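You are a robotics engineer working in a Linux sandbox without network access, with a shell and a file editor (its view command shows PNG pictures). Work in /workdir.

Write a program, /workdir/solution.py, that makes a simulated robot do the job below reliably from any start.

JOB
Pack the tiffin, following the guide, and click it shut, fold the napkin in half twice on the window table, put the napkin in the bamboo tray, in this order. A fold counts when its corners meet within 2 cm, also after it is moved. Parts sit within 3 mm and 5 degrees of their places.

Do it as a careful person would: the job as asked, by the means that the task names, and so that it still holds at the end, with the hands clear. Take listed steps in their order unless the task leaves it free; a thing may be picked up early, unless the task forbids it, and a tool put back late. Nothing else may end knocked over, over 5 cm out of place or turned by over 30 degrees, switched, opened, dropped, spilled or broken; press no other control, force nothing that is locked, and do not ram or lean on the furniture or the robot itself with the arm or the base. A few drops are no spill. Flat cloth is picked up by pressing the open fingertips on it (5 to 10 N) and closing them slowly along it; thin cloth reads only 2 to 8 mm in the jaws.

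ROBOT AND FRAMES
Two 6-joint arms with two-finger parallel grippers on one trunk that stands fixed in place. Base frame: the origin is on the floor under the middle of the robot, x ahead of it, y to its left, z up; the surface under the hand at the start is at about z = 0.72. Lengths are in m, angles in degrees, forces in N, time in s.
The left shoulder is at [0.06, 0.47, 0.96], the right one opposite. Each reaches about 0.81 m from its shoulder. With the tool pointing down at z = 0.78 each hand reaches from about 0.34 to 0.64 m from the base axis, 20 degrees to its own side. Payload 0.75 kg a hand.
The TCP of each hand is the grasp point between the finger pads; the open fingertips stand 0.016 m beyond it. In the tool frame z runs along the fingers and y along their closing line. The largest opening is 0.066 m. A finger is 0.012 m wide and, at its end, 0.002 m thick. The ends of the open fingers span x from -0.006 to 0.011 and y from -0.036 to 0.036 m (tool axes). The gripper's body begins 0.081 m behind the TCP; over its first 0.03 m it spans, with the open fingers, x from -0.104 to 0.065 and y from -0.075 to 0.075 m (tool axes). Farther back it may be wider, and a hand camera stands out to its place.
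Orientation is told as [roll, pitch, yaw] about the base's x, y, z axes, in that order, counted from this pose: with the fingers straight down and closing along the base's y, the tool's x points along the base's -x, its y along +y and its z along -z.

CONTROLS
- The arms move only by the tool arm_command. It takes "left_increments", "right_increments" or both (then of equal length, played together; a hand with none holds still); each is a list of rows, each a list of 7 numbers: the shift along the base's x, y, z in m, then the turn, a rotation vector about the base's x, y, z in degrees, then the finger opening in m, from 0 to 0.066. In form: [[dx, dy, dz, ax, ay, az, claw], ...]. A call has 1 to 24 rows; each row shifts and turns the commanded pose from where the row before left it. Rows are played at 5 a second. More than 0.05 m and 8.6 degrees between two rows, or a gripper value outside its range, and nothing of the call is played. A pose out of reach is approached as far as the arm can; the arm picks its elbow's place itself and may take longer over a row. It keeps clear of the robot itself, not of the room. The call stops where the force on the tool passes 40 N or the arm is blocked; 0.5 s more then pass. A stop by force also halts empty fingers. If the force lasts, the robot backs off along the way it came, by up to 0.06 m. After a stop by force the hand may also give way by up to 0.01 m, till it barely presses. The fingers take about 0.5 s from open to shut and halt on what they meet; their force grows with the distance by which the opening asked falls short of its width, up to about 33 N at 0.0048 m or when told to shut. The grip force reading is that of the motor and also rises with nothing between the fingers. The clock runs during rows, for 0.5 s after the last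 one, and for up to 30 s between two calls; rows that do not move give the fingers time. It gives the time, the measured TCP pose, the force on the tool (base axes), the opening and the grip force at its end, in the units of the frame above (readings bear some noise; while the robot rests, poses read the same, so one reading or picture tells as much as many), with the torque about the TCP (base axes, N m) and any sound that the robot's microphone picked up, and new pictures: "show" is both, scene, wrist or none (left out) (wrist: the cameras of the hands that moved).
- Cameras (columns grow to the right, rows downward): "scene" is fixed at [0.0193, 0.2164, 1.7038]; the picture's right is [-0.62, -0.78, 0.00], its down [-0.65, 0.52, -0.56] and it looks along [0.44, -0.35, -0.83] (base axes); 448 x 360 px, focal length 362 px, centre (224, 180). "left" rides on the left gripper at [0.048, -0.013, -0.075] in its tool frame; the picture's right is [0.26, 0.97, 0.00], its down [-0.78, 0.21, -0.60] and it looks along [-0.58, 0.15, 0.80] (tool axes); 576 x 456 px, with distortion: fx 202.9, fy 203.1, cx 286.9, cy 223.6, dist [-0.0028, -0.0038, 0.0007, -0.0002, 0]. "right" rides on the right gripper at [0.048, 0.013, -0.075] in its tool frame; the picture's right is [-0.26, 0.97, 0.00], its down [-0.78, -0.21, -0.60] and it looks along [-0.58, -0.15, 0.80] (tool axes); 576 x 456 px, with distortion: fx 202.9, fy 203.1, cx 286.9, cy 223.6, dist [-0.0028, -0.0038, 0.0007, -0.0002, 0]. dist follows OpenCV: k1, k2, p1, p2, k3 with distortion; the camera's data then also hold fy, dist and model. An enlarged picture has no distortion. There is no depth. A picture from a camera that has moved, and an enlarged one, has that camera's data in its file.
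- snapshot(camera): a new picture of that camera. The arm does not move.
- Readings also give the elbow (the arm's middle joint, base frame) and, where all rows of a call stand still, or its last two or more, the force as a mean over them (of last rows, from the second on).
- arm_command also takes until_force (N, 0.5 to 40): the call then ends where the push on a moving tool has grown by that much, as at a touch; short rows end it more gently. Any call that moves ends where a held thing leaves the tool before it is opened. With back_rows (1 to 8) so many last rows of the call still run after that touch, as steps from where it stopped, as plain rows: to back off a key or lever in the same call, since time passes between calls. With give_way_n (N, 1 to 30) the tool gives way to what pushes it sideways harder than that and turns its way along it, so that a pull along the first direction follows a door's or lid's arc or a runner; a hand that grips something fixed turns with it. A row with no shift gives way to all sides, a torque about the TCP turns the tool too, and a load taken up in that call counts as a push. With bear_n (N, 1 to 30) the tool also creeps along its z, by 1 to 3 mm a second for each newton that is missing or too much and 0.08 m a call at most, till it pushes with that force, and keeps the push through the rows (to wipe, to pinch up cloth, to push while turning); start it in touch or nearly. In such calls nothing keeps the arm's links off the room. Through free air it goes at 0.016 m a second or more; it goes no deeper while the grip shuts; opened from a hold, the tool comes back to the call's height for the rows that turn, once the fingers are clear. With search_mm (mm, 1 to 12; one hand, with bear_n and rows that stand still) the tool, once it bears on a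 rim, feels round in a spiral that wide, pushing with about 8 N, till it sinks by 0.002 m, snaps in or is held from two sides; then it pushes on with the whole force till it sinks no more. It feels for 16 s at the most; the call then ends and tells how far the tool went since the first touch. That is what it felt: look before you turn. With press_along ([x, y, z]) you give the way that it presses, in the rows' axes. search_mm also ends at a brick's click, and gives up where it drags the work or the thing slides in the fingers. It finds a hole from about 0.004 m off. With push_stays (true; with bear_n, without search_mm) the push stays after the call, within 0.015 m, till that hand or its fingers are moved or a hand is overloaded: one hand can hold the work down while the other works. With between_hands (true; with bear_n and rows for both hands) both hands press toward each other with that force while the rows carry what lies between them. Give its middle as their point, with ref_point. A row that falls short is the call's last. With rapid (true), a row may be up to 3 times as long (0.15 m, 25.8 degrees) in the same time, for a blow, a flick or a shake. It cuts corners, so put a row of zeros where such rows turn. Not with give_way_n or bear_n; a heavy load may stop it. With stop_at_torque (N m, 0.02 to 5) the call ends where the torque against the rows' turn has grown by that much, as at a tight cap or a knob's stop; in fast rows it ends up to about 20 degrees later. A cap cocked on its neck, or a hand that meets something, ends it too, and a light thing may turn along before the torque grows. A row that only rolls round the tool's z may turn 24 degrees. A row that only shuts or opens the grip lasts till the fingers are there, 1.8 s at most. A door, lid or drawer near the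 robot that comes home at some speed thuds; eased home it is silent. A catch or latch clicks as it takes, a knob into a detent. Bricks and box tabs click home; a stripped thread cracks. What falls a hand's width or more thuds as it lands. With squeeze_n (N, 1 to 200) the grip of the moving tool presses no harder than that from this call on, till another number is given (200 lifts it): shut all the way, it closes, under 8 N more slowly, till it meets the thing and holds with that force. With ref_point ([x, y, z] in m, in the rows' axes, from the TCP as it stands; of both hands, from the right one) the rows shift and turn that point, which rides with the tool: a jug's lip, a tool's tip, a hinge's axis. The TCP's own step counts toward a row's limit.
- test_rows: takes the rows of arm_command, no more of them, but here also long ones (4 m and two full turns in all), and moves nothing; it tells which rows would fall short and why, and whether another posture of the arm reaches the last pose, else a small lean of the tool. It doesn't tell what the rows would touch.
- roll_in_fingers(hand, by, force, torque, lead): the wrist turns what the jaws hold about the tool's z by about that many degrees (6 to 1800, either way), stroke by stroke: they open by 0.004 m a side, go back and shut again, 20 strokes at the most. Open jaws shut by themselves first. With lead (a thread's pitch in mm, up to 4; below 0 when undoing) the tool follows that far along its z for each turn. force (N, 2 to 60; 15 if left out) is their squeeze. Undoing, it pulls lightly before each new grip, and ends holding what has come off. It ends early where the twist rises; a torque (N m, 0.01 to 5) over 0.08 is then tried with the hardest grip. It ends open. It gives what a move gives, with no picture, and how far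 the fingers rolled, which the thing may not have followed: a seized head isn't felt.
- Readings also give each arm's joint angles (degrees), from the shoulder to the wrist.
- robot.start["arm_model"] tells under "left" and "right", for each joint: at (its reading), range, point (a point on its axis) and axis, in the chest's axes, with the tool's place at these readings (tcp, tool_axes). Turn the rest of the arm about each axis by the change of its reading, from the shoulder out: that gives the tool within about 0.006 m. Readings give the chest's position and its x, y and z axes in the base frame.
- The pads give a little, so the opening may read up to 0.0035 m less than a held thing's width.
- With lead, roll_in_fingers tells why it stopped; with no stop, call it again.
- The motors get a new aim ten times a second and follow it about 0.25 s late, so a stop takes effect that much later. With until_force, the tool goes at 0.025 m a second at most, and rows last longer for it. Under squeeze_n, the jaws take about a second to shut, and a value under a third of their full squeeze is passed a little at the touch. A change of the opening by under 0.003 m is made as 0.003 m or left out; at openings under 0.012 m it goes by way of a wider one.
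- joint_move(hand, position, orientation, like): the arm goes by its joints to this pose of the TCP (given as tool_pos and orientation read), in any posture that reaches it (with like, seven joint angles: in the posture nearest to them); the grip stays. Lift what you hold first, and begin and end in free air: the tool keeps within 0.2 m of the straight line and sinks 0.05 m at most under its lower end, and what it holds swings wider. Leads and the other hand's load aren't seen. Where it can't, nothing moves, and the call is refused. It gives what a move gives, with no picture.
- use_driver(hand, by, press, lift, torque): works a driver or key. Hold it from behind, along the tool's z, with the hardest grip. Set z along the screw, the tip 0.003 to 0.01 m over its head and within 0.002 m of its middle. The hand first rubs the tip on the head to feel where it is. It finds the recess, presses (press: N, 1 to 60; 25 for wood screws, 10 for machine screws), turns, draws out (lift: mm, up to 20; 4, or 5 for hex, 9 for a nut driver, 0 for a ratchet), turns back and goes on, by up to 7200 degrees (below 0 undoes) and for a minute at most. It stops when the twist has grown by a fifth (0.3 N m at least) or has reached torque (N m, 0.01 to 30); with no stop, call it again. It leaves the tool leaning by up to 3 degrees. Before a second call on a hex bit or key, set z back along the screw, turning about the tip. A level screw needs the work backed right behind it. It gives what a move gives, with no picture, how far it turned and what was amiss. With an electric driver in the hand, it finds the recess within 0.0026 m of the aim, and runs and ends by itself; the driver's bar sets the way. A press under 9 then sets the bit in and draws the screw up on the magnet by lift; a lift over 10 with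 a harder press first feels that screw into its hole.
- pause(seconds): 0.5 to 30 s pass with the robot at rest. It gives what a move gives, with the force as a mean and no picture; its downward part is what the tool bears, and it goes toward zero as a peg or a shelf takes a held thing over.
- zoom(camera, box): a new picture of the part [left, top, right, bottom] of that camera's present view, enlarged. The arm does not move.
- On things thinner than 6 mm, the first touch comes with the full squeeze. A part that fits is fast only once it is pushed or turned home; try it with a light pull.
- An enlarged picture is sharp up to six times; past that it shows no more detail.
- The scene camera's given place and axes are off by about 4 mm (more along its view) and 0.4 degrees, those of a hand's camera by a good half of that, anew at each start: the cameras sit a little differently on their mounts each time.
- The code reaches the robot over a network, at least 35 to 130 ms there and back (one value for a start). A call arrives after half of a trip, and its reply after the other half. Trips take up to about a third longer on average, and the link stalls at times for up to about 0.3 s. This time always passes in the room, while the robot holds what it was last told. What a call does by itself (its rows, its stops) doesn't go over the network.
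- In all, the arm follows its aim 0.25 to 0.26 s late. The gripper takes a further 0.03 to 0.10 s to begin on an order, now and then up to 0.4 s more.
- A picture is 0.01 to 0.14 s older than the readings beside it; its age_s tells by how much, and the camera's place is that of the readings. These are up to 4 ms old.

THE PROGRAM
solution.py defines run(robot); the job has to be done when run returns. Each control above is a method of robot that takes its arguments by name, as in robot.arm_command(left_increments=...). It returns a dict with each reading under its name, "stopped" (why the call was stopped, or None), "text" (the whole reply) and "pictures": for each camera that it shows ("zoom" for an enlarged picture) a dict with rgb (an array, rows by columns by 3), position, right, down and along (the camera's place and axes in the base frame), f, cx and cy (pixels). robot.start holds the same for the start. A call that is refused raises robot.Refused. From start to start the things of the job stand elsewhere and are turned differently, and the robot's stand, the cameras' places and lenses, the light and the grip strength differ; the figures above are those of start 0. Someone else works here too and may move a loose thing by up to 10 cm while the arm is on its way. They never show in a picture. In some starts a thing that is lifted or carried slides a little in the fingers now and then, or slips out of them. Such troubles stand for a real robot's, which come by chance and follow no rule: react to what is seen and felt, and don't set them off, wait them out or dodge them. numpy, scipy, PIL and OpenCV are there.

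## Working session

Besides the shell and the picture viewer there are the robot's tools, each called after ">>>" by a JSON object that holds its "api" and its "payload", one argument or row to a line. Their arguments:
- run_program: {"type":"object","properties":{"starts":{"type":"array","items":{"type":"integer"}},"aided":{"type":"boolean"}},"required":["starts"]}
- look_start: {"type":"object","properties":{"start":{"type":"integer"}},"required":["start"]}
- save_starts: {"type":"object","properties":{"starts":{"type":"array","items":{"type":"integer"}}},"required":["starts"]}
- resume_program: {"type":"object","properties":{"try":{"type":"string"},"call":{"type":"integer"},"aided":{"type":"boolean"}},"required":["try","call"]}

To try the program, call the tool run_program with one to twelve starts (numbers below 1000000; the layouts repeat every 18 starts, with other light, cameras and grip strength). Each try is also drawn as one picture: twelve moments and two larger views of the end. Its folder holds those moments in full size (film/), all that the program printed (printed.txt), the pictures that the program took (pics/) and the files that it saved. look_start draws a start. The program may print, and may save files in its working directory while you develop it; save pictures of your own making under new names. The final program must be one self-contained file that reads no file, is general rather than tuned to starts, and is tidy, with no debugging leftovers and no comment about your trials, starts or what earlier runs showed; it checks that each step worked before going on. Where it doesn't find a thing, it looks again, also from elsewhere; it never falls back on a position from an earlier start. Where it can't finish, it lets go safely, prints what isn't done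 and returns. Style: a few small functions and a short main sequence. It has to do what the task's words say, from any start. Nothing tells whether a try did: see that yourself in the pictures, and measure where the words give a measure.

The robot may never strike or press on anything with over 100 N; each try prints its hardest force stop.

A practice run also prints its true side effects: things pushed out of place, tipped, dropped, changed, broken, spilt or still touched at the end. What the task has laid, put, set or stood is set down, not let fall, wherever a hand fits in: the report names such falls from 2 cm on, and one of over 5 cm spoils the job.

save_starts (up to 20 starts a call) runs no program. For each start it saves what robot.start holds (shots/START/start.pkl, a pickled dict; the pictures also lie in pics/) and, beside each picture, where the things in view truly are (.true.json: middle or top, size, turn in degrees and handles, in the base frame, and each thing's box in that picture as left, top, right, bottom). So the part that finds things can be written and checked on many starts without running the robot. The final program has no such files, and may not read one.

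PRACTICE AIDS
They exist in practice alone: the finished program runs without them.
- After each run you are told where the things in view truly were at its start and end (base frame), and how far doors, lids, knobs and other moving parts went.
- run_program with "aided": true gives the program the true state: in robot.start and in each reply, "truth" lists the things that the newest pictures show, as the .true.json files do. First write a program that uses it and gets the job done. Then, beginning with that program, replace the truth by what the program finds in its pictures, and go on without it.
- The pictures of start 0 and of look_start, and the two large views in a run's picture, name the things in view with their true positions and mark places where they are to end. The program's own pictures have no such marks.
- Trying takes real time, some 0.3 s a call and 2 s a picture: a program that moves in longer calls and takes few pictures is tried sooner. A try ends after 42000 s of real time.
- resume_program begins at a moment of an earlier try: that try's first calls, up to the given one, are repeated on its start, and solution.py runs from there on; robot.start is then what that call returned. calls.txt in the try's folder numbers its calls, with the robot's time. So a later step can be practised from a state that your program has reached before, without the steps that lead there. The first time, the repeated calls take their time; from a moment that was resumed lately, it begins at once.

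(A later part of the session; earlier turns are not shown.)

View /workdir/runs/228_start279/film.png

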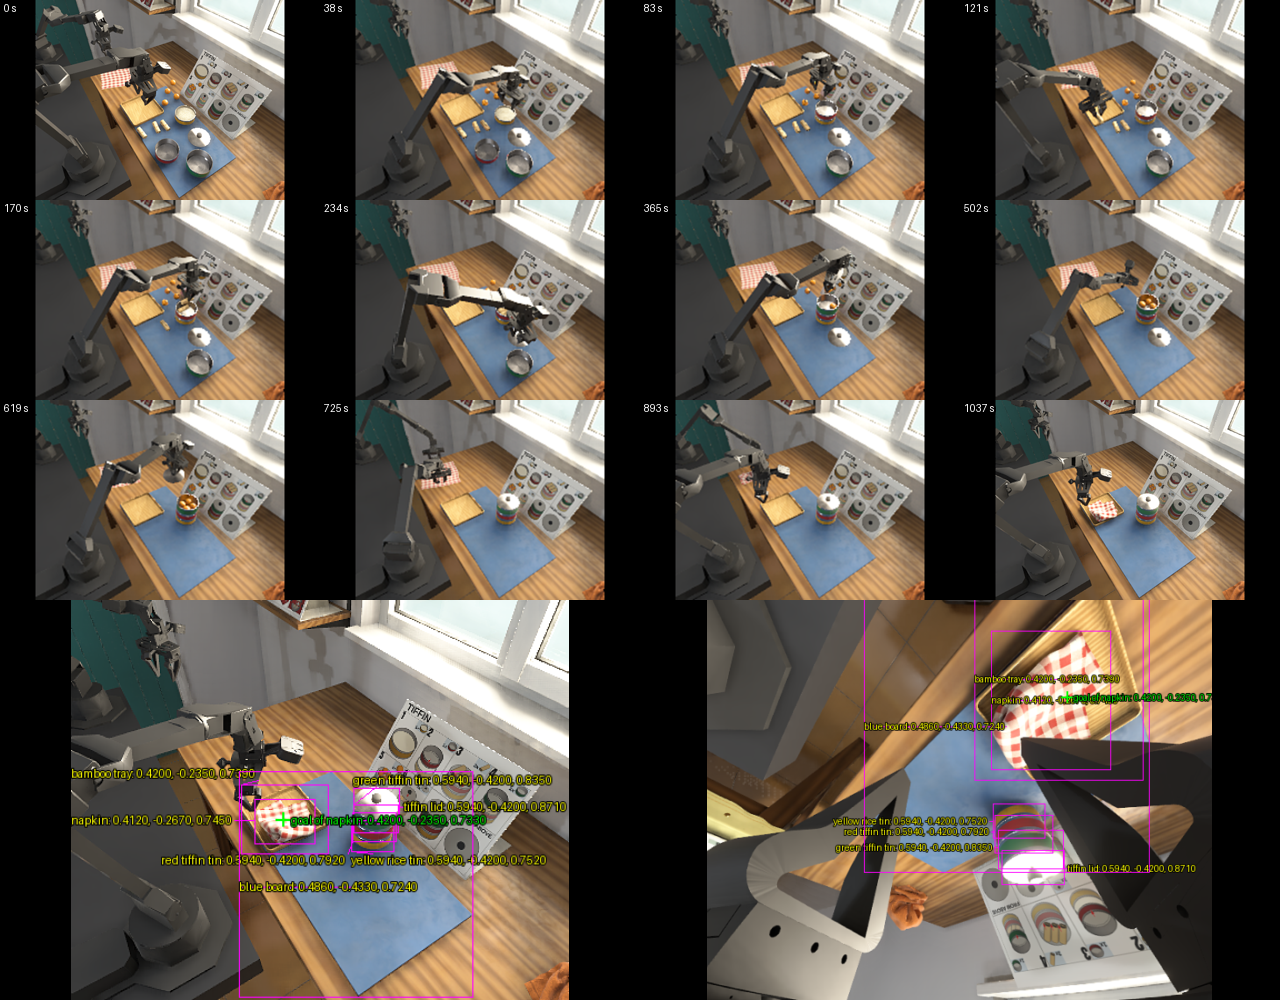

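```bash
cd /workdir && cat mont.py; python3 - <<'E'
import cv2,glob,numpy as np,os
fs=sorted(glob.glob('runs/228_start279/pics/*.png'),key=lambda f:int(os.path.basename(f).split('_')[0]))
fs=[f for f in fs if int(os.path.basename(f).split('_')[0])>=684]
print([os.path.basename(f) for f in fs])
ims=[]
for f in fs:
    im=cv2.resize(cv2.imread(f),(432,342)); cv2.putText(im,os.path.basename(f),(5,20),0,.7,(0,255,0),2); ims.append(im)
while len(ims)%4: ims.append(ims[0]*0)
cv2.imwrite('a.png',np.vstack([np.hstack(ims[i:i+4]) for i in range(0,len(ims),4)]))
E
```

```text
import sys,glob
from PIL import Image, ImageDraw
def mont(fs,out='v/a.png',cols=3,w=448):
    ims=[Image.open(f).convert('RGB') if isinstance(f,str) else Image.fromarray(f) for f in fs]
    h=max(int(im.size[1]*w/im.size[0]) for im in ims)
    cols=min(cols,len(ims))
    W=Image.new('RGB',(w*cols,h*((len(ims)+cols-1)//cols)))
    for i,im in enumerate(ims):
        im=im.resize((w,int(im.size[1]*w/im.size[0])),Image.LANCZOS)
        if isinstance(fs[i],str): ImageDraw.Draw(im).text((3,3),fs[i].split('/')[-1],fill=(255,255,0))
        W.paste(im,((i%cols)*w,(i//cols)*h))
    W.save(out)
if __name__=='__main__':
    cols=int(sys.argv[1]); w=int(sys.argv[2])
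    mont(sys.argv[3:],cols=cols,w=w)
['684_left.png', '686_left.png', '688_left.png', '690_left.png', '711_left.png', '750_right.png', '764_left.png', '766_left.png', '768_left.png', '770_left.png', '793_left.png', '824_right.png', '837_right.png']
```

View /workdir/a.png

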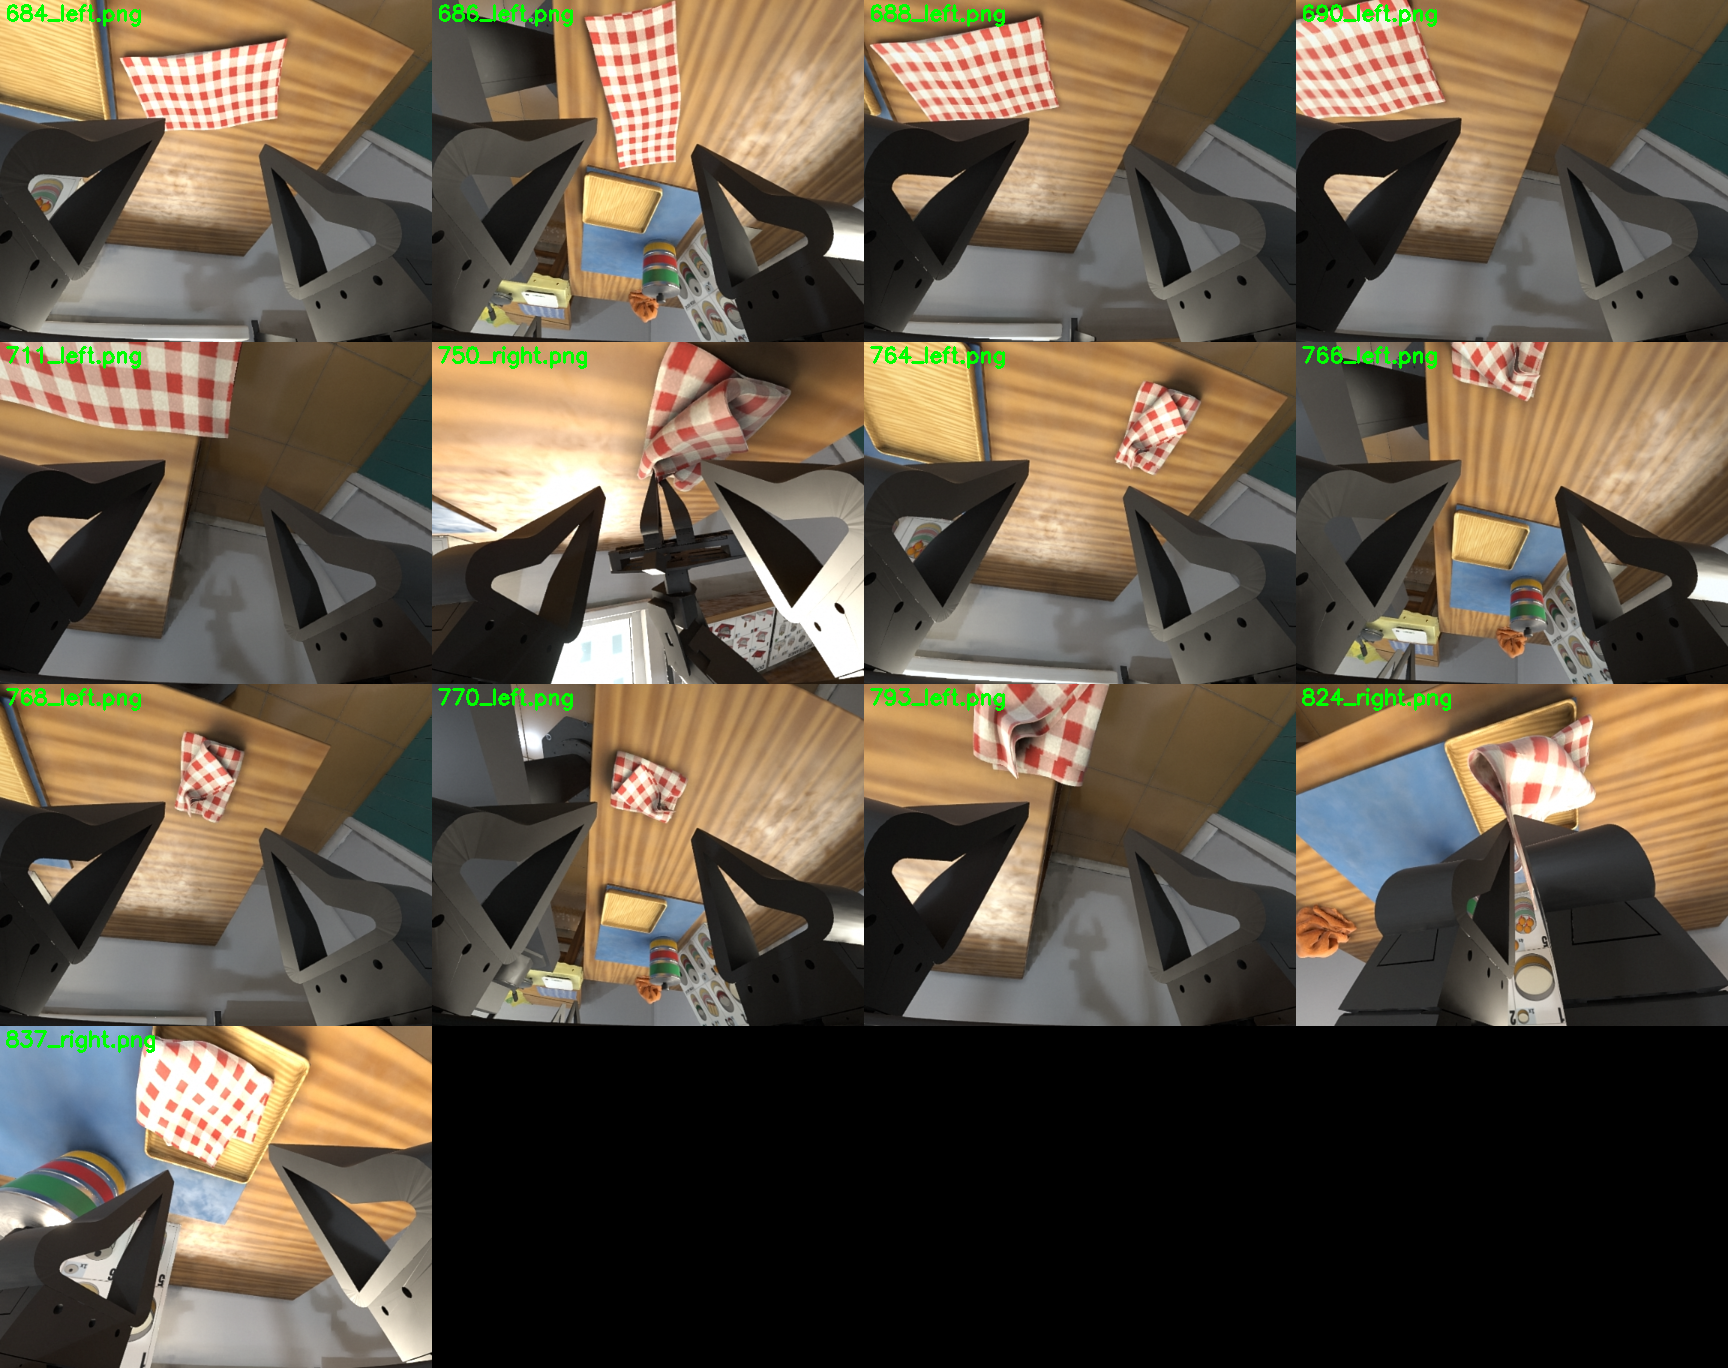

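```bash
cd /workdir && python3 callof.py 228_start279 | tail -14; sed -n 1,3p runs/228_start279/calls.txt | cut -c1-400; wc -l runs/228_start279/calls.txt
```

```text
228_start279 670r=618 684l=631 686l=633 688l=635 690l=637 711l=657 750r=695 764l=708 766l=710 768l=712 770l=714 793l=736 824r=766 837r=779
1 2.8 s arm_command
2 2.9 s snapshot
3 5.4 s arm_command
782 runs/228_start279/calls.txt
```

```bash
cd /workdir && sed -n 655,700p runs/228_start279/calls.txt | tr '\n' ';'; echo; cat t88.py; cat build.sh; cat t_naph.py | head -150
```

```text
655 809.9 s arm_command;656 813.8 s arm_command;657 813.9 s snapshot;658 819.5 s arm_command;659 821.2 s arm_command;660 822.4 s arm_command;661 823.2 s arm_command;662 824.1 s arm_command;663 825.0 s arm_command;664 827.0 s arm_command;665 829.0 s arm_command;666 830.1 s arm_command;667 830.9 s arm_command;668 834.1 s arm_command;669 838.3 s arm_command;670 839.9 s arm_command;671 840.9 s arm_command;672 841.7 s arm_command;673 842.5 s arm_command;674 843.3 s arm_command;675 844.3 s arm_command;676 845.2 s arm_command;677 847.6 s arm_command;678 848.8 s arm_command;679 850.1 s arm_command;680 851.3 s arm_command;681 852.5 s arm_command;682 854.3 s arm_command;683 856.1 s arm_command;684 858.1 s arm_command;685 859.9 s arm_command;686 861.7 s arm_command;687 862.5 s arm_command;688 863.4 s arm_command;689 864.2 s arm_command;690 865.0 s arm_command;691 865.8 s arm_command;692 867.0 s arm_command;693 868.5 s arm_command;694 873.7 s arm_command;695 873.9 s snapshot;696 875.6 s arm_command;697 879.2 s arm_command;698 880.5 s arm_command;699 881.7 s pause;700 893.3 s arm_command;
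def run(robot):
    d=resumed(robot,''); L,R=d.L,d.R; d.stage=2; way=np.radians(-87)
    corner,_=find_corner(d.look(L),at(L.tip,TABLE_Z),way,-1)
    globals().update(overhang=lambda *a:(corner,way))
    inner=draw_back
    def drawn(*a): inner(*a); d.look(R); print('stub',mm([(L.tip-mine(d,u))@L.rot[:,2] for u in corners(d) if gap(u,L.tip)<.08]),end=' ')
    globals().update(draw_back=drawn)
    second_fold(L,R,None,d.board[0]-TABLE_EDGE)
#!/bin/bash
# usage: build.sh [tail]   (default: src/90_main.py)
cd /workdir; cat src/[1-8]*.py > lib.py; cat lib.py ${1:-src/90_main.py} > solution.py; python3 -m py_compile solution.py
def napkin_hooks(d):
    L,R=d.L,d.R; d.n=0; d.ims=[]; m=lambda v:str((np.array(v)*1e3).round().astype(int).tolist()).replace(' ',''); d.stage=1; p=lambda *a:print(*a,end=' ')
    def pic(tag,q=P(.39,-.05,.76),h=.2):
        add(d.scene(q,h)['pictures']['zoom']['rgb'])
    def add(im):
        d.ims.append(cv2.resize(im[...,::-1].clip(0,255).astype(np.uint8),(280,224))); n=(len(d.ims)+4)//5
        cv2.imwrite('m.png',np.vstack([np.hstack((d.ims+[d.ims[0]*0]*5)[5*i:5*i+5]) for i in range(n)]))
    def dbg(tag,*a):
        if DRY and os.environ.get('V') and tag in('shut','hang','down','edge'): print(tag,*['%s %s q%s z%s'%(A.side[0],m(A.tip),np.degrees(A.q).round().astype(int),A.rot[:,2].round(2)) for A in (L,R)])
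        if tag=='trials':
            poses,box=a; keep=let_go; s=at(np.mean([A.tip for A in poses],0),TABLE_Z)
            for side,end,way,lean in globals().get('TRIALS',[]):
                globals()['let_go']=lambda *k:None; drape(poses,box.angle+side*np.pi/2,P(*end,TABLE_Z),box.angle+side*np.pi/2,lean,.02); d.stage=2
            globals()['let_go']=keep; return
        if DRY or tag in('above',): return
        if tag=='survey': return p('box',m(a[0].middle[:2]),m(a[0].sides),round(np.degrees(a[0].angle)))
        if tag=='slid': return p('rest',m(a[0][:2]))
        if tag=='hover': return np.linalg.norm(list(a[0].values()))>.008 and p('hov',m([v[:2] for v in a[0].values()]))
        if tag=='edge': return p('edge',m(a[2].axes@a[0]),m(a[2].axes@a[1]))
        if tag=='see':
            R_=R if d.stage==4 or R.tip[2]<.745 else L; v=d.look(R_,a[0]); a[0] in('ruck','rise','press','pre','back','g') or add(v.rgb[90:290,170:420]); c=corners(d); y=unit(at(R_.rot[:,1],0))
            if a[0]=='press': d.c0=c
            if a[0] in('press','ruck','rise','on'): return
            return p(a[0],m(np.abs((d.c0-R_.tip)@y)-np.abs((c-R_.tip)@y)))
        if tag=='span': return p('<'+' '.join('%s%+.0f,%.0f'%(A.side[0],v[0]*1e3,v[1]*1e3) for A,v in a[0].items())+'>')
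        if tag=='closed': return p('up%.0f'%(a[0]*1e3))
        if tag=='pressed': return p(''.join('%s%+.0f'%(A.side[0],v*1e3) for A,v in a[0].items()))
        if tag=='shut': return p('w',*['%.1f'%(A.width*1e3) for A in a[0]])
        if tag=='lifted':
            return p('w',*['%.1f'%(A.width*1e3) for A in a[0]])
        tag=='left' and (d.look(R if d.stage==4 else L),pic(tag,at(corners(d).mean(0),.74)+(d.stage==1)*.065*heading(a[0]),.12 if d.stage>1 else .18))
        tag=='left' or d.look(L); c=corners(d); B=np.array([heading(a[0]),heading(a[0]+np.pi/2),UP]); k=[2] if tag=='hang' else [0,1]
        if tag=='down': return
        if d.stage==1: p(tag,m([(B@(c[1]-c[2]))[k],(B@(c[0]-c[3]))[k]]))
        else: p(tag,m(((c-c.mean(0))@B.T*[-1,1,1])[[2,1,0,3]].T[[0,1,2] if tag=='hang' else [0,1]]))
        if tag=='left': print('MAX%d %d'%(d.stage,round(1e3*max(np.linalg.norm(u-q) for u in c for q in c if d.stage>1 or np.linalg.norm(u-q)<.1))),'t=%.0f'%max(R.reply['t'],L.reply['t'])); d.stage+=1
    globals().update(DEBUG=dbg,nap=lambda *a:None); d.pic=pic
    if DRY:
        y=float(os.environ.get('YAW',0)); bx=lambda p,s,a:Box(p,np.array(s),a,turn(a*UP).T[:2]); d.boxes=[bx(P(*eval(os.environ.get('AT','.4,.07')),.72),(.26,.26),y),bx(FIRST_END-.058*heading(FIRST_WAY),(.13,.26),FIRST_WAY+y/3),bx(P(.423,.058,.72),(.13,.13),SECOND_WAY-np.pi/2),bx(START_OF_WAY,(.13,.13),np.pi)]
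        class Fake:
            def __init__(s,*a): pass
            def box(s,n): return d.boxes[0]
            def recentre(s,b): d.boxes=[k for k in d.boxes if k is not b]; return b.middle
        inner=turn_napkin; globals().update(turn_napkin=lambda *a:(inner(*a),d.boxes.pop(0)),Cloth=Fake,stripes=lambda *a:0)
def park(A): A.move(*A.reaching(P(.33,np.sign(A.shoulder[1])*.3,.95),hand_pose(np.sign(A.shoulder[1])*.5)))
def napkin_steps(d,steps):
    L,R=d.L,d.R; edge=d.board[0]-.22; napkin_hooks(d); d.stage=steps[0]; tray=d.thing(d.true('bamboo tray')[0]); reds=(1,-1)
    if 1 in steps:
        box,view=survey(L,P(edge+.2,.1,TABLE_Z)); print('ph',[round(1e3*stripes(view,box.middle,a,.1)) for a in box.axes],end=' ')
        for _ in range(3):
            if line_ends(L,R,box): break
            mid=P(max(.39,edge+.16),.08,TABLE_Z); sh=mid-box.middle; slide_napkin(L,L.reaching(box.middle+.07*unit(sh),hand_pose(wrap(bearing(sh),np.pi))),sh); box,_=survey(L,mid)
        first_fold(L,R,box,reds[0]); park(L)
    if 2 in steps:
        box,_=survey(R,FIRST_END-.06*heading(FIRST_WAY),FIRST_WAY); second_fold(L,R,box,-reds[1]); park(R)
    if 3 in steps:
        box,_=survey(L,SECOND_END-.06*heading(SECOND_WAY),SECOND_WAY-np.pi/2); turn_napkin(L,box); park(L)
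        box,_=survey(R,START_OF_WAY,np.pi); put_napkin(R,box,d.thing(d.true('bamboo tray')[0]))
        if not DRY: print('in tray',((corners(d).mean(0)-d.true('bamboo tray')[0]['centre'])*1e3).round())
```

```bash
cd /workdir && cat t_common.py | head -80; grep -n "def resumed" -A25 t_h.py t_nap.py | head -70; tail -5 runs/225*/solution.py | head -20; cat mkstate.py
```

```text
import pickle, os
np.set_printoptions(suppress=True,precision=3,linewidth=200)
NAME={'laddoo sweet':'laddoo','roti roll':'roti','red tiffin tin':'red tin','green tiffin tin':'green tin','yellow rice tin':'yellow tin','tiffin lid':'lid','bamboo tray':'tray'}
D=np.radians
class Dev:
    def __init__(s,robot,state=None):
        s.robot=robot; s.T=[]; s.log=[]; s.last=''
        if hasattr(robot,'arm_command'):
            inner=robot.arm_command
            def logged(**o):
                r=inner(**o); odd=[l for l in r['text'].split('\n') if l.strip() and not l.startswith(('left_','right_','chest','t:','heard: snap','left joints allow','right joints allow','stops so far'))]
                if odd and odd[0][:25]!=s.last and 'joint 2 at its end' not in odd[0]: print('  !! t=%.1f'%r['t'],[l[:110] for l in odd])
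                s.last=odd[0][:25] if odd else s.last
                return r
            robot.arm_command=logged
        if state:
            st=pickle.load(open(state,'rb')); now=robot.start; robot.start=dict(now,arm_model=st['model']); s.T=st['T']; s.board=st['board']
        s.R,s.L=Arm(robot,'right'),Arm(robot,'left'); s.note(robot.start)
        if state: s.R.offsets,s.R.mount=st['R']; s.L.offsets,s.L.mount=st['L']; s.R.opening=st.get('opening',OPEN)
    def note(s,r):
        new=r.get('truth',[]); s.T=[o for o in s.T if o['name'] not in [n['name'] for n in new]]+new
    def look(s,arm=None,tag=''):
        arm=arm or s.R; r=s.robot.snapshot(camera=arm.side); s.note(r); s.log.append(dict(tag=tag,side=arm.side,q=arm.q.copy(),width=arm.width,pic=r['pictures'][arm.side],truth=r.get('truth'))); return View(r['pictures'][arm.side],arm)
    def scene(s,P=None,half=0.1):
        if P is None: r=s.robot.snapshot(camera='scene')
        else:
            s.sv=v=View(s.robot.snapshot(camera='scene')['pictures']['scene']) if not hasattr(s,'sv') else s.sv; u=v.project(np.array(P)); h=half*v.f/np.linalg.norm(v.pos-P)
            r=s.robot.zoom(camera='scene',box=[max(0,u[0]-h*1.25),max(0,u[1]-h),min(448,u[0]+h*1.25),min(360,u[1]+h)])
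        s.note(r); return r
    def true(s,name): return [o for o in s.T if name in (NAME.get(o['name']),o['name']) and o['name']!='tray']
    def show(s,name): print('   truth',name,[(o['centre'],o.get('yaw'),o.get('tilt')) for o in s.true(name)])
    def thing(s,o):
        tb=s.true('blue board')[0]; k=NAME[o['name']]
        p=on_board(s.board,(at(o['centre'],0)-at(tb['centre'],0))@turn(D(tb['yaw']+90)*UP)); p[2]=o['foot_top_z'][0]+SHAPES[k].height
        return Thing(k,p,D(o['yaw']+90))
    def calib(s):
        R=s.R; b=find_board([View(s.robot.start['pictures']['scene'])]); V=[]
        for dx,dy,z,yaw,lean,w in [(0.02,0.17,0.98,0,-15,.066),(0.02,-0.12,0.98,0,-15,.04),(-0.03,-0.12,0.92,-70,0,.066),(-0.03,-0.02,0.92,-100,0,.04),(-0.05,0.05,0.92,80,0,.066),(0.02,0.2,0.9,20,0,.04)]:
            R.opening=w; R.move(at(b[:2]+[dx,dy],z),hand_pose(D(yaw),D(lean),D(yaw))); V.append(s.look(tag='survey'))
        s.board=calibrate(V,b); s.V=V
    def st(s,tag='',arm=None):
        A=arm or s.R; r=A.reply; print(tag,'pos',(A.pos*1e3).round(1),'tilt',np.degrees(A.rot[:2,2]).round(1),'F',A.force,'w',A.width,'gf',r[A.side+'_grip_force'],r['stopped'],[l for l in r['text'].split('\n') if not l.startswith(('left','right','chest','t:'))])
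    def save(s):
        pickle.dump(dict(model=s.robot.start['arm_model'],T=s.T,board=s.board if hasattr(s,'board') else None,R=(s.R.offsets,s.R.mount),L=(s.L.offsets,s.L.mount),log=s.log,opening=s.R.opening),open('state.pkl','wb'))
def corners(d):
    return np.array(d.true('napkin')[0]['own_corners'])
def nap(d,tag=''):
    if not d.true('napkin'): return
    o=d.true('napkin')[0]; print('   nap',tag,(np.array(o['own_corners'])*1e3).round().astype(int).tolist(),o['top_z'],o['lies_open'])
def calibL(d):
    L,R=d.L,d.R; V=list(d.V)
    for x,y,z,yaw in [(0.36,0.0,0.9,-90),(0.36,0.04,0.92,40)]:
        R.move(*R.reaching(np.array([x,y,z]),hand_pose(D(yaw)))); V.append(d.look(R,tag='right'))
    R.move(np.array([.3,-.42,.95]),hand_pose(0))
    for x,y,z,yaw,lean,w in [(0.36,0.02,0.96,-90,0,.066),(0.45,0.06,0.9,-120,0,.04),(0.33,-0.06,0.92,-50,15,.066),(0.33,0.08,0.95,0,0,.04),(0.38,0.12,0.86,70,0,.066)]:
        L.opening=w; L.move(np.array([x,y,z]),hand_pose(D(yaw),D(lean),D(yaw))); V.append(d.look(L,tag='left'))
    d.board=calibrate(V,d.board)
def mine(d,p):
    tb=d.true('blue board')[0]; p=np.array(p,float)
    return on_board(d.board,(p-at(tb['centre'],0))@turn(D(tb['yaw']+90)*UP))

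def P(x,y,z): return np.array([x,y,z],float)
X,Y=P(1,0,0),P(0,1,0)
def shot(d,tag,pic=True):
    if pic: d.scene(P(.38,-.05,.75),.25)
    nap(d,tag); print('     L',(d.L.tip*1e3).round(),d.L.width,'R',(d.R.tip*1e3).round(),d.R.width,d.L.reply['stopped'] or d.R.reply['stopped'] or '')
def hook(d):
    def look(arm):
        v=d.look(arm); nap(d); return v
    globals()['look']=look
DRY=bool(os.environ.get('DRY'))
t_h.py:63:def resumed(robot,folder):
t_h.py-64-    import glob
t_h.py-65-    VAR=eval(open('/workdir/var.txt').read()); k=int(open('/workdir/k.txt').read()); open('/workdir/k.txt','w').write(str(k+1)); V=VAR[k%len(VAR)]; globals().update(V)
t_h.py-66-    r=robot.snapshot(camera='scene'); f='/workdir/runs/%s/state.pkl'%globals().get('FROM',folder)
t_h.py-67-    d=Dev(robot,f); d.note(r); hooks(d)
t_h.py-68-    for A in (d.L,d.R): A.opening=A.width*(A.width>.005)
t_h.py-69-    return d
    globals().update(overhang=lambda *a:(corner,way))
    inner=draw_back
    def drawn(*a): inner(*a); d.look(R); print('stub',mm([(L.tip-mine(d,u))@L.rot[:,2] for u in corners(d) if gap(u,L.tip)<.08]),end=' ')
    globals().update(draw_back=drawn)
    second_fold(L,R,None,d.board[0]-TABLE_EDGE)
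from off import *
import off,sys
off.DEBUG=lambda *a:None
folder='runs/'+sys.argv[1]; B,V=final_bench(folder); R=B.arm
num=lambda f:int(f.split('/')[-1].split('_')[0])
Ls=sorted(map(num,glob.glob(folder+'/pics/*_left.json'))); Rs=sorted(map(num,glob.glob(folder+'/pics/*_right.json')))
k=sum(r<Ls[1] for r in Rs); _,V2=final_views(folder,slice(k-2,k),'right',R)
off.BOARD_VIEWS=TABLE_VIEWS['left']; src=open('off.py').read(); exec(src[src.index('def final_views'):src.index('def final_bench')].replace("0<k<7 and side=='right'","0<k<6"),off.__dict__)
L,V3=off.final_views(folder,slice(1,6),'left')
board=calibrate(V+V2+V3,B.board); print(board,np.degrees([R.offsets,L.offsets]).round(1))
s0=pickle.load(open('shots/%d/start.pkl'%(int(folder.split('start')[1])%18),'rb'))
T=json.load(open(glob.glob('shots/%d/pics/*scene.true.json'%(int(folder.split('start')[1])%18))[0])); T=T if isinstance(T,list) else [v for v in T.values() if isinstance(v,list)][0]
pickle.dump(dict(model=s0['arm_model'],T=T,board=board,R=(R.offsets,R.mount),L=(L.offsets,L.mount),log=[],opening=OPEN),open(folder+'/state.pkl','wb'))
_,V4=off.final_views(folder,slice(6,8),'left',L); near=board[0]-TABLE_EDGE; box=Cloth(V4,np.array([near+.2,.1,TABLE_Z]),.33).box(0); print(box.middle,box.sides,np.degrees(box.angle))
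pickle.dump(tuple(box),open(folder+'/box.pkl','wb'))
k=int(sys.argv[2]) if sys.argv[2:] else 11
_,V4=off.final_views(folder,slice(k,k+2),'left',L); box=Cloth(V4,FIRST_END-.06*heading(FIRST_WAY),.33).box(FIRST_WAY); print(box.middle,box.sides,np.degrees(box.angle))
pickle.dump(tuple(box),open(folder+'/box2.pkl','wb'))
```

View /workdir/runs/228_start279/pics/750_right.png

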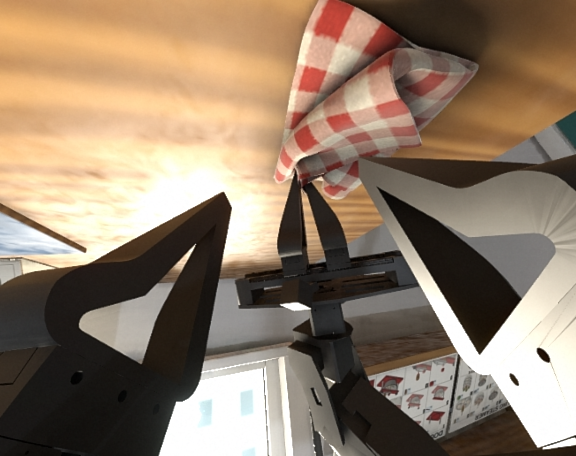

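```bash
cd /workdir && OMP_NUM_THREADS=1 python3 mkstate.py 228_start279 2>&1 | tail -3; cat var.txt; cat k.txt; cat t87.py; cat t86.py | head -30; cat t_nap.py | head -50; head -c 0 /dev/null; grep -n "^def \|^class " runs/225_*/solution.py | tail -22 | cut -d: -f3- | tr '\n' ' '
```

```text
 [-0.5  0.1 -0.5 -0.4  0.8 -4.2]]
[0.45  0.155 0.72 ] [0.261 0.258] -15.038986984706368
[0.421 0.032 0.72 ] [0.134 0.262] -158.0645129375322
[{'FROM':'226_start66'},{'FROM':'226_start72'}]
1def run(robot):
    d=resumed(robot,''); L,R=d.L,d.R; L.opening=0; R.opening=.04; lift_off([R],.016); d.stage=2
    way=np.radians(-87); d.look(L); corner=beside(L.tip,way,-STUB-.015,-INSET)
    globals().update(overhang=lambda *a:(corner,way),pinch_faces=lambda *a:None)
    inner=draw_back
    def drawn(*a): inner(*a); d.look(R); print('Lz',mm(L.tip[2]-TABLE_Z),'stub',mm([(L.tip-mine(d,u))@L.rot[:,2] for u in corners(d) if gap(u,L.tip)<.08]),end=' ')
    globals().update(draw_back=drawn)
    second_fold(L,R,None,d.board[0]-TABLE_EDGE)
HIGH=0; RISE,TAUT,PATH=0,0,''
def run(robot):
    d=resumed(robot,''); left,right=L,R=d.L,d.R; L.opening=0; R.opening=.04; globals().update(DEBUG=lambda *a:None); print(RISE,TAUT,PATH,end=': '); ims=[]
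    def log(tag=''):
        d.look(L); ims.append(cv2.resize(d.scene(at(corners(d).mean(0)-[.04,.03,0],.725),.14)['pictures']['zoom']['rgb'][...,::-1],(490,394))); c=corners(d); a=unit(at(c[2]-c[3],0)); b=np.cross(UP,a)
        print(tag+'%d,%d(bot%d top%d gap%d Lz%.1f)'%(mm(a@(c[1]-c[2])),mm(b@(c[1]-c[2])),mm(gap(c[0],c[1])),mm(gap(c[3],c[2])),mm(gap(L.tip,R.tip)),1e3*(L.tip[2]-TABLE_Z)),end=' ')
    near=d.board[0]-TABLE_EDGE; goal=beside(np.array([max(near + 0.02, 0.295), 0.108, 0]), SECOND_WAY, 0, -NAPKIN / 2)
    log('on ')
    if RISE: L.move(L.pos+RISE*UP+.25*RISE*heading(-np.pi/2),step=.005,within=.002)
    ends = {right: (beside(goal, SECOND_WAY, .23, .075), hand_pose(np.pi/2,.1,np.pi/2)),
            left: (beside(goal, SECOND_WAY, STUB, INSET), hand_pose(SECOND_WAY + np.pi / 2, 0.25, SECOND_WAY))}
    starts = {arm: (arm.tip, arm.rot) for arm in ends}
    for shares in zip((0.25, 0.5, 0.75, 1, 1),(.25-TAUT,.5-TAUT,.75-.7*TAUT,1-.3*TAUT,1)):
        rows = {}
        for share,(arm, (tip, rot)) in zip(shares,starts.items()):
            pos, rot = tip_pose(tip + share * (ends[arm][0] - tip), turn(share * turn_between(rot, ends[arm][1])) @ rot)
            rows[arm] = [[*at(pos - arm.pos, TABLE_Z+HIGH-arm.tip[2] if HIGH and arm is L else 0) / 6, *np.degrees(turn_between(arm.rot, rot)) / 6, arm.opening]] * 6
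        play(rows, **LIGHT_PRESS); log()
    cv2.imwrite('z.png',np.vstack([np.hstack(ims[:3]),np.hstack(ims[3:6])]))
def P(x,y,z): return np.array([x,y,z],float)
X,Y=P(1,0,0),P(0,1,0)
def pinch(d,A,corner,u,v,yaw,w=0.03,out=0.005,inset=0.012,slide=0.0,force=7):
    g,rot=A.reaching(at(corner+u*(w/2+out)+v*inset,TABLE_Z+TIP),yaw); g=g+UP*TIP*(-1)-rot[:,2]*TIP-rot[:,0]*0.004
    A.opening=w; A.move(g+[0,0,.05],rot); A.move(g+[0,0,.014],rot,step=.015,within=.0015); d.look(A,'pinch')
    A.send([[0]*6+[w]]*7,bear_n=force); p0=A.pos
    A.opening=0; A.send([[*(u*slide*w/12),0,0,0,x] for x in np.linspace(w,0,7)[1:]]+[[0]*7]*4,bear_n=force); p1=A.pos; w1=A.width
    A.move(A.pos+[0,0,.012],rot,within=.004); d.look(A,'pinched'); print('pinch',A.side,'press',(p0*1e3).round(),'shut',(p1*1e3).round(),w1,'up',(A.pos*1e3).round(),A.width,A.reply[A.side+"_grip_force"])
    if A.width<.0005: raise Trouble('missed')
    return p1[2]
def shot(d,tag,pic=True):
    if pic: d.scene(P(.4,.0,.78),.22)
    nap(d,tag); print('     L',(d.L.pos*1e3).round(),d.L.width,'R',(d.R.pos*1e3).round(),d.R.width,d.L.reply['stopped'] or d.R.reply['stopped'] or '')
def release(d,w=.03):
    L,R=d.L,d.R; L.opening=R.opening=w
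    r=d.robot.arm_command(**{A.side+'_increments':[[0]*6+[x] for x in np.linspace(0,w,5)[1:]] for A in(L,R)}); L.read(r); R.read(r)
def fold1(d):
    L,R=d.L,d.R; x0=d.board[0]-.22+.035+.13
    c=corners(d); nap(d); near=sorted(range(4),key=lambda i:c[i][0])[:2]; l,r=sorted(near,key=lambda i:-c[i][1])
    v=unit(at(c[r]-c[l],0)); u=np.cross(UP,v); yaw=bearing(u)+np.pi/2
    zl=pinch(d,L,c[l],u,v,yaw); R.move(*R.reaching(at(c[r]+[0,-.03,0],.86),yaw)); zr=pinch(d,R,corners(d)[r],u,-v,yaw)
    W=gap(L.pos,R.pos)-.003; m=(L.pos+R.pos)/2; print('W',W)
    def go(*ms,step=.02):
        together({A:[A.reaching(m+k*heading(a+np.pi/2)*W/2,a+np.pi/2) for m,a in ms] for A,k in((L,1),(R,-1))},step)
    go((at(m+u*.02,.82),bearing(u)),(P(x0+.02,.1,1.0),0),*[(P(x0,.12,1.0),D(a)) for a in (-30,-60,-90)]); shot(d,'turned')
    a=D(-90); go((P(x0,.075,.97),a),(P(x0,.01,.90),a),(P(x0,-.06,.84),a)); shot(d,'laid')
    c=corners(d); far=[i for i in range(4) if i not in near]; e=c[far].mean(0)
    go((at(e+[0,-.12,0],.84),a),(at(e+[0,-.06,0],.80),a)); d.look(L,'over'); d.look(R,'over'); shot(d,'over',0)
    c=corners(d); fl,fr=sorted(far,key=lambda i:-c[i][0]); e=c[far].mean(0); a=bearing(c[fl]-c[fr])-np.pi/2
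    go((at(e+[0,-.008,0],.748),a),step=.012); go((at(e+[0,-.008,0],.746),a)); d.look(L,'down'); d.look(R,'down'); shot(d,'down',0)
    release(d); together({A:[(A.pos+[0,.01,.1],A.rot)] for A in(L,R)}); d.look(L,'done'); d.look(R,'done'); shot(d,'fold1')
def fold2(d):
    L,R=d.L,d.R; x0=d.board[0]-.22+.035; y0=.02
    rl,rr=hand_pose(D(90),D(18),D(-90)),hand_pose(D(-90),D(18),D(90))
    c=corners(d); near=sorted(range(4),key=lambda i:c[i][0])[:2]; far=[i for i in range(4) if i not in near]; k=P(c[near,0].max(),c[near,1].min(),0)
    u=unit(at(c[far].mean(0)-c[near].mean(0),0)); v=np.cross(UP,u); a=bearing(u)
    R.move(at(k+[.03,-.22,0],.88),rr); L.move(at(k+[.02,0,0],.85),hand_pose(D(90))); d.look(L,'half')
    zl=pinch(d,L,k,u,-v,a+D(90)); tip=L.pos+L.rot[:,2]*TIP; r=hand_pose(a+D(90),D(30),a-D(90)); L.move(tip-r[:,2]*TIP,r)
    c=corners(d); k=P(c[near,0].max()-.015,c[near,1].mean()-.122,0)
    zr=pinch(d,R,k,u,v,a-D(90)); shot(d,'pinched')
    s=Y*(gap(L.pos+L.rot[:,2]*TIP,R.pos+R.rot[:,2]*TIP)/2-.001); print(s)
    def go(*ms,step=.02): together({L:[(m+s-rl[:,2]*TIP,rl) for m in ms],R:[(m-s-rr[:,2]*TIP,rr) for m in ms]},step)
    go(P(x0+.04,y0,.82),P(x0+.07,y0,.91),P(x0+.05,y0,.98),P(x0+.0,y0,.98)); shot(d,'hang')
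    go(P(x0+.045,y0,.95),P(x0+.11,y0,.885),P(x0+.18,y0,.825)); shot(d,'laid')
    c=corners(d); e=c[far].mean(0); e[1]-=.012+s[1]
    if gap(e,P(x0,y0,0))>.06: raise Trouble('astray')
    go(at(e+[.12,0,0],.825),at(e+[.06,0,0],.785)); d.look(L,'over2'); d.look(R,'over2'); shot(d,'over',0)
    c=corners(d); e=c[far].mean(0); e[1]-=.012+s[1]
    go(at(e+[.008,0,0],.735),step=.012); go(at(e+[.008,0,0],.733)); d.look(L,'down2'); d.look(R,'down2'); shot(d,'down',0)
    release(d); together({L:[(L.pos+[0,.03,.1],L.rot)],R:[(R.pos+[0,-.03,.1],R.rot)]}); d.look(L,'done2'); d.look(R,'done2'); shot(d,'fold2')
             return np.array([x,y,z],float)      return min(d.true(t.kind),key=lambda o:np.linalg.norm(d.thing(o).pos-t.pos))     
```

```bash
cd /workdir && ls -d runs/22[3-7]*; for f in t_common t_h t_naph t_nap t_tif t_c; do python3 - $f <<'E'
import sys,glob
s=open(glob.glob('runs/225_*/solution.py')[0]).read(); print(sys.argv[1], open(sys.argv[1]+'.py').read() in s)
E
done; cat t_h.py; cat t89.py
```

```text
runs/223_start257
runs/224_start220
runs/225_start70
runs/226_start220
runs/226_start231
runs/226_start257
runs/226_start260
runs/226_start66
runs/226_start68
runs/226_start70
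runs/226_start72
runs/226_start74
runs/226_start79
runs/226_start82
runs/226_start83
runs/227_start66
t_common True
t_h True
t_naph False
t_nap False
t_tif True
t_c False
def hooks(d):
    L,R=d.L,d.R; d.ims=[]; d.stage=1; m=lambda v:str((np.array(v)*1e3).round().astype(int).tolist()).replace(' ',''); p=lambda *a:print(*a,end=' ')
    def add(im,tag):
        im=cv2.resize(im[...,::-1].clip(0,255).astype(np.uint8),(280,224)); cv2.putText(im,tag,(3,14),0,.5,(255,0,0),2); d.ims.append(im); n=(len(d.ims)+4)//5
        cv2.imwrite('m.png',np.vstack([np.hstack((d.ims+[d.ims[0]*0]*5)[5*i:5*i+5]) for i in range(n)]))
    def cam(A,tag): add(d.look(A,tag).rgb[20:360,75:500],tag)
    def pic(tag,h=.12): add(d.scene(at(corners(d).mean(0),.74),h)['pictures']['zoom']['rgb'],tag)
    def mx(): c=corners(d); return round(1e3*max(np.linalg.norm(u-q) for u in c for q in c))
    def pairs(way):
        c=corners(d); B=np.array([heading(way),heading(way+np.pi/2)]); i=np.argsort(c@heading(way)); a,b=sorted(i[:2]),sorted(i[2:]); d.order=(a,b)
        return m([B@(c[a[1]]-c[a[0]]),B@(c[b[1]]-c[b[0]])])
    def four(way):
        c=corners(d); B=np.array([heading(way),heading(way+np.pi/2),UP]); a,b=getattr(d,'order',([0,3],[1,2])); return m((c[a]-c[b].mean(0))@B.T)
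    def dbg(tag,*a):
        if DRY:
            if tag in('face','back','far','set','up','folded','mishap','passed','laid','stowed'): print(tag,*['%s %s q%s l%d'%(A.side[0],m(A.tip),np.degrees(A.q).round().astype(int),np.degrees(np.arccos(-A.rot[2,2]))) for A in (L,R)],a if tag=='mishap' else '')
            return
        if tag=='survey': return p('box',*([m(a[0].middle[:2]),round(np.degrees(a[0].angle))] if d.stage!=2 else []),m(a[0].sides))
        if tag=='hover': return np.linalg.norm(list(a[0].values()))>.008 and p('hov',m([v[:2] for v in a[0].values()]))
        if tag=='pressed': return p(''.join('%s%+.0f'%(A.side[0],v*1e3) for A,v in a[0].items()))
        if tag=='shut': return p('w',*['%.1f'%(A.width*1e3) for A in a[0]])
        if tag=='level': return 0 and p('~'+''.join('%s%+.1f/%+.1f'%(A.side[0],np.degrees(v),np.degrees(A.rot[2,1]-v)) for A,v in zip(*a)))
        if tag=='gathered': return p('<%s%+.0f,%.0f,n%d>'%(a[0].side[0],(a[1]+a[2])/2*1e3,(.032+a[2]-a[1])*1e3,a[3]))
        if tag=='see': return (cam(a[1],a[0]),p(a[0],'M%d'%mx())) if len(a)>1 else None
        if tag=='hang': d.look(L); c=corners(d); return p('hang',m([c[1,2]-c[2,2],c[0,2]-c[3,2]]))
        if tag=='table': return p('table',m(a[0][1]),'%.1f %.0f'%(np.degrees(a[1]),a[2]))
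        if tag=='slid': return p('slid',m(a[0][:2]))
        if tag=='face': cam(L,tag); c=corners(d); return p('face %.1f'%(L.width*1e3),'M%d'%mx() if d.stage>2 else m([(L.tip-mine(d,u))@L.rot[:,2] for u in c if gap(u,L.tip)<.08]))
        if tag=='passed': cam(R,tag); return p('passed %.1f'%(R.width*1e3),'M%d'%mx())
        if tag=='laid': cam(R,tag); return p('laid M%d'%mx())
        if tag=='stowed': d.look(R); pic('tray',.16); return print('TRAY',four(a[0]),'MAX',mx(),m((np.array(d.true('napkin')[0]['centre'])-d.true('bamboo tray')[0]['centre'])),d.true('napkin')[0]['lies_open'],'t=%.0f'%R.reply['t'])
        if tag=='in tray': return print('in tray',m(a[0].sides),m(a[1][:2]))
        if tag=='back': return p('back',pairs(a[1]))
        if tag=='drawn': return p('d%+.0f'%(a[0]*1e3))
        if tag=='end': return p('end',m(a[0]))
        if tag=='far': c=corners(d); d.k=c[:,2].argsort()[:2]; d.c=c[d.k].mean(0); return p('far',m(a[0][:2]),round(np.degrees(a[1])),'d%.0f'%((a[0]-L.tip)@heading(a[1])*1e3))
        if tag=='set': cam(L,tag); return p('moved',m((corners(d)[d.k].mean(0)-d.c)[:2]),'b%.0f'%np.degrees(-L.rot[:,2]@heading(a[1])),'set',four(a[1]))
        if tag=='up': a[0] is L and cam(L,tag); return a[0] is L and p('up',four(a[1]))
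        if tag=='folded': d.stage=3; cam(L,tag); return print('\n  F2',four(a[1]),'MAX',mx())
        if tag=='raised': cam(R,tag); return p('w%.1f'%(R.width*1e3),*([four(np.pi/2)] if d.stage==3 else []))
        if tag=='entry':
            t=mine(d,d.true('bamboo tray')[0]['centre']); return p('tray',m((t-a[0].pos)[:2]),'%.2f'%a[0].support)
        if tag=='mishap':
            pic(tag,.2); d.mishaps=getattr(d,'mishaps',0)+1
            if d.mishaps>globals().get('RETRIES',0): raise Trouble('stop')
            return
        if tag=='left':
            d.look(R if d.stage==3 else L)
            if d.stage==1: pic('fold1',.18); print('\n  F1',pairs(a[0]+np.pi/2))
            d.stage+=1
    d.cam=cam
    def look(arm): return d.look(arm)
    globals().update(DEBUG=dbg,look=look)
    if DRY:
        y=float(os.environ.get('YAW',0)); bx=lambda p,s,a:Box(p,np.array(s),a,turn(a*UP).T[:2]); d.boxes=[bx(P(*eval(os.environ.get('AT','.4,.07')),.72),(.26,.26),y),bx(P(.417,.01,.72),(.13,.26),FIRST_WAY+y/3),bx(P(.365,.195,.72),(.13,.13),D(125)),bx(P(.36,-.32,.72),(.13,.13),0),bx(P(.36,-.28,.72),(.13,.13),0)]
        class Fake:
            def __init__(s,*a): s.points=np.array([[.438,.17]])
            def box(s,n): return d.boxes[0]
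            def recentre(s,b): return b.middle
        def srv(arm,guess,inner=survey):
            b=d.boxes[0]; print('survey',m(guess),m(b.middle)); r=inner(arm,b.middle); d.boxes.pop(0); return r
        globals().update(survey=srv,Cloth=Fake,stripes=lambda *a:0,good_ridge=lambda *a:True,hem=lambda *a:0,weave=lambda v,p,w:w,table_edge=lambda arm:(arm.move(*arm.reaching(P(.38,.28,.9),hand_pose(0))),(P(.45,float(os.environ.get('Y',.3)),TABLE_Z),0))[1])
def resumed(robot,folder):
    import glob
    VAR=eval(open('/workdir/var.txt').read()); k=int(open('/workdir/k.txt').read()); open('/workdir/k.txt','w').write(str(k+1)); V=VAR[k%len(VAR)]; globals().update(V)
    r=robot.snapshot(camera='scene'); f='/workdir/runs/%s/state.pkl'%globals().get('FROM',folder)
    d=Dev(robot,f); d.note(r); hooks(d)
    for A in (d.L,d.R): A.opening=A.width*(A.width>.005)
    return d
def run(robot):
    open('/workdir/var.txt').read(); d=Dev(robot); L,R=d.L,d.R; hooks(d)
    inner=draw_back
    def drawn(*a): inner(*a); d.look(R)
    globals().update(draw_back=drawn)
    try:
        park(L); bench,views=take_stock(R); calibrate_both(L,bench,views); d.board=bench.board; near=bench.board[0]-TABLE_EDGE
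        fold_napkin(L,R,near)
    except Trouble as e: print('TROUBLE',e)
    finally: d.save()
```

```bash
cd /workdir && cat > t91.py <<'E'
def run(robot):
    d=resumed(robot,''); L,R=d.L,d.R; d.stage=2; way=np.radians(-87); ims=[]
    corner,_=find_corner(d.look(L),at(L.tip,TABLE_Z),way,-1)
    def log(tag=''):
        im=cv2.resize(d.scene(P(.37,.15,.73),.2)['pictures']['zoom']['rgb'][...,::-1],(392,315)); im2=cv2.resize(d.look(R).rgb[...,::-1].clip(0,255).astype(np.uint8),(392,315)); ims.append(np.vstack([im,im2]))
        print(tag,mm(corners(d)),'L',mm(L.tip),'R',mm(R.tip))
        cv2.imwrite('z.png',np.vstack([np.hstack((ims+[ims[0]*0]*8)[i:i+4]) for i in (0,4)]))
    log('start')
    pinch_faces(L, beside(corner, way, STUB, INSET), way); log('face')
    inner=play
    def played(rows,**k):
        if len(rows)==2 and not hasattr(d,'on'): d.on=1; log('on')
        r=inner(rows,**k)
        if len(rows)==2: log()
        return r
    globals().update(play=played); near=d.board[0]-TABLE_EDGE
    draw_back(L, R, corner, way, beside(np.array([max(near + 0.02, 0.295), 0.108, 0]), SECOND_WAY, 0, -NAPKIN / 2))
E
echo "[{'FROM':'228_start279'}]" > var.txt; echo -n 0 > k.txt; cat t_common.py t_h.py t_tif.py t91.py > t.py; ./build.sh t.py
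```

```text
(no output)
```

>>> {"api": "resume_program", "payload": {
  "try": "228_start279",
  "call": 657,
  "aided": true
}}

```text
start 279: the program ran to its end; ended at 871 s after 57 calls; force stops 0; side effects: tf napkin is still touched; picture: runs/229_start279/film.png
truly, at the start (base frame, m): yellow rice tin middle [0.588, -0.419, 0.752], turned 166.0 degrees; roti roll middle [0.339, -0.383, 0.739], turned 4.0 degrees; roti roll middle [0.419, -0.394, 0.739], turned -11.0 degrees; roti roll middle [0.465, -0.408, 0.739], turned 0.0 degrees; laddoo sweet middle [0.704, -0.141, 0.736], turned 84.0 degrees; laddoo sweet middle [0.553, -0.274, 0.747], turned -90.0 degrees; laddoo sweet middle [0.622, -0.199, 0.747], turned -90.0 degrees; laddoo sweet middle [0.64, -0.269, 0.747], turned -55.0 degrees; red tiffin tin middle [0.385, -0.545, 0.752], turned -90.0 degrees; green tiffin tin middle [0.469, -0.671, 0.755], turned -90.0 degrees; tiffin lid middle [0.57, -0.559, 0.744], turned -90.0 degrees; napkin middle [0.445, 0.154, 0.72], its own corners [[0.348, 0.318, 0.721], [0.282, 0.067, 0.721], [0.536, -0.003, 0.721], [0.601, 0.248, 0.722]], 100% lying open; tray top [0.419, -0.235, 0.733], turned -90.0 degrees; blue board middle [0.486, -0.433, 0.724], turned -90.0 degrees; bamboo tray middle [0.419, -0.235, 0.739], turned -90.0 degrees
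truly, at the end (base frame, m): yellow rice tin middle [0.594, -0.42, 0.752], turned 166.0 degrees; red tiffin tin middle [0.594, -0.42, 0.792], turned -91.0 degrees; green tiffin tin middle [0.594, -0.42, 0.835], turned -90.0 degrees; tiffin lid middle [0.594, -0.42, 0.871], turned -91.0 degrees; napkin middle [0.416, 0.042, 0.724], its own corners [[0.413, 0.157, 0.755], [0.535, -0.025, 0.721], [0.538, -0.022, 0.721], [0.412, 0.155, 0.754]], 50% lying open; tray top [0.42, -0.235, 0.733], turned -90.0 degrees; bamboo tray middle [0.42, -0.235, 0.739], turned -90.0 degrees; blue board middle [0.486, -0.433, 0.724], turned -90.0 degrees
start [[416, 378, 709], [433, 121, 721], [437, 122, 721], [414, 379, 712]] L [430, 374, 797] R [311, -333, 959]
face 1.9 [18,19] face [[416, 350, 746], [441, 146, 721], [445, 147, 721], [414, 349, 745]] L [404, 345, 725] R [311, -333, 959]
on [[420, 350, 749], [441, 146, 721], [446, 147, 721], [418, 348, 748]] L [404, 345, 725] R [352, 146, 723]
 [[423, 304, 746], [454, 122, 721], [458, 123, 721], [421, 302, 746]] L [412, 298, 725] R [366, 111, 723]
 [[417, 255, 746], [486, 70, 721], [490, 73, 721], [415, 253, 745]] L [408, 248, 724] R [403, 44, 723]
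 [[413, 206, 746], [511, 17, 721], [515, 20, 721], [412, 204, 745]] L [406, 198, 724] R [431, -18, 723]
 [[414, 159, 746], [534, -24, 721], [538, -21, 721], [413, 157, 746]] L [408, 149, 724] R [458, -67, 722]
 [[414, 158, 746], [535, -25, 721], [538, -22, 721], [413, 156, 746]] L [408, 149, 724] R [458, -67, 722]
```

```bash
cd /workdir && ./final.sh; cmp solution.py old/final_204.py && echo same
```

```text
0
1865 solution.py
same
```

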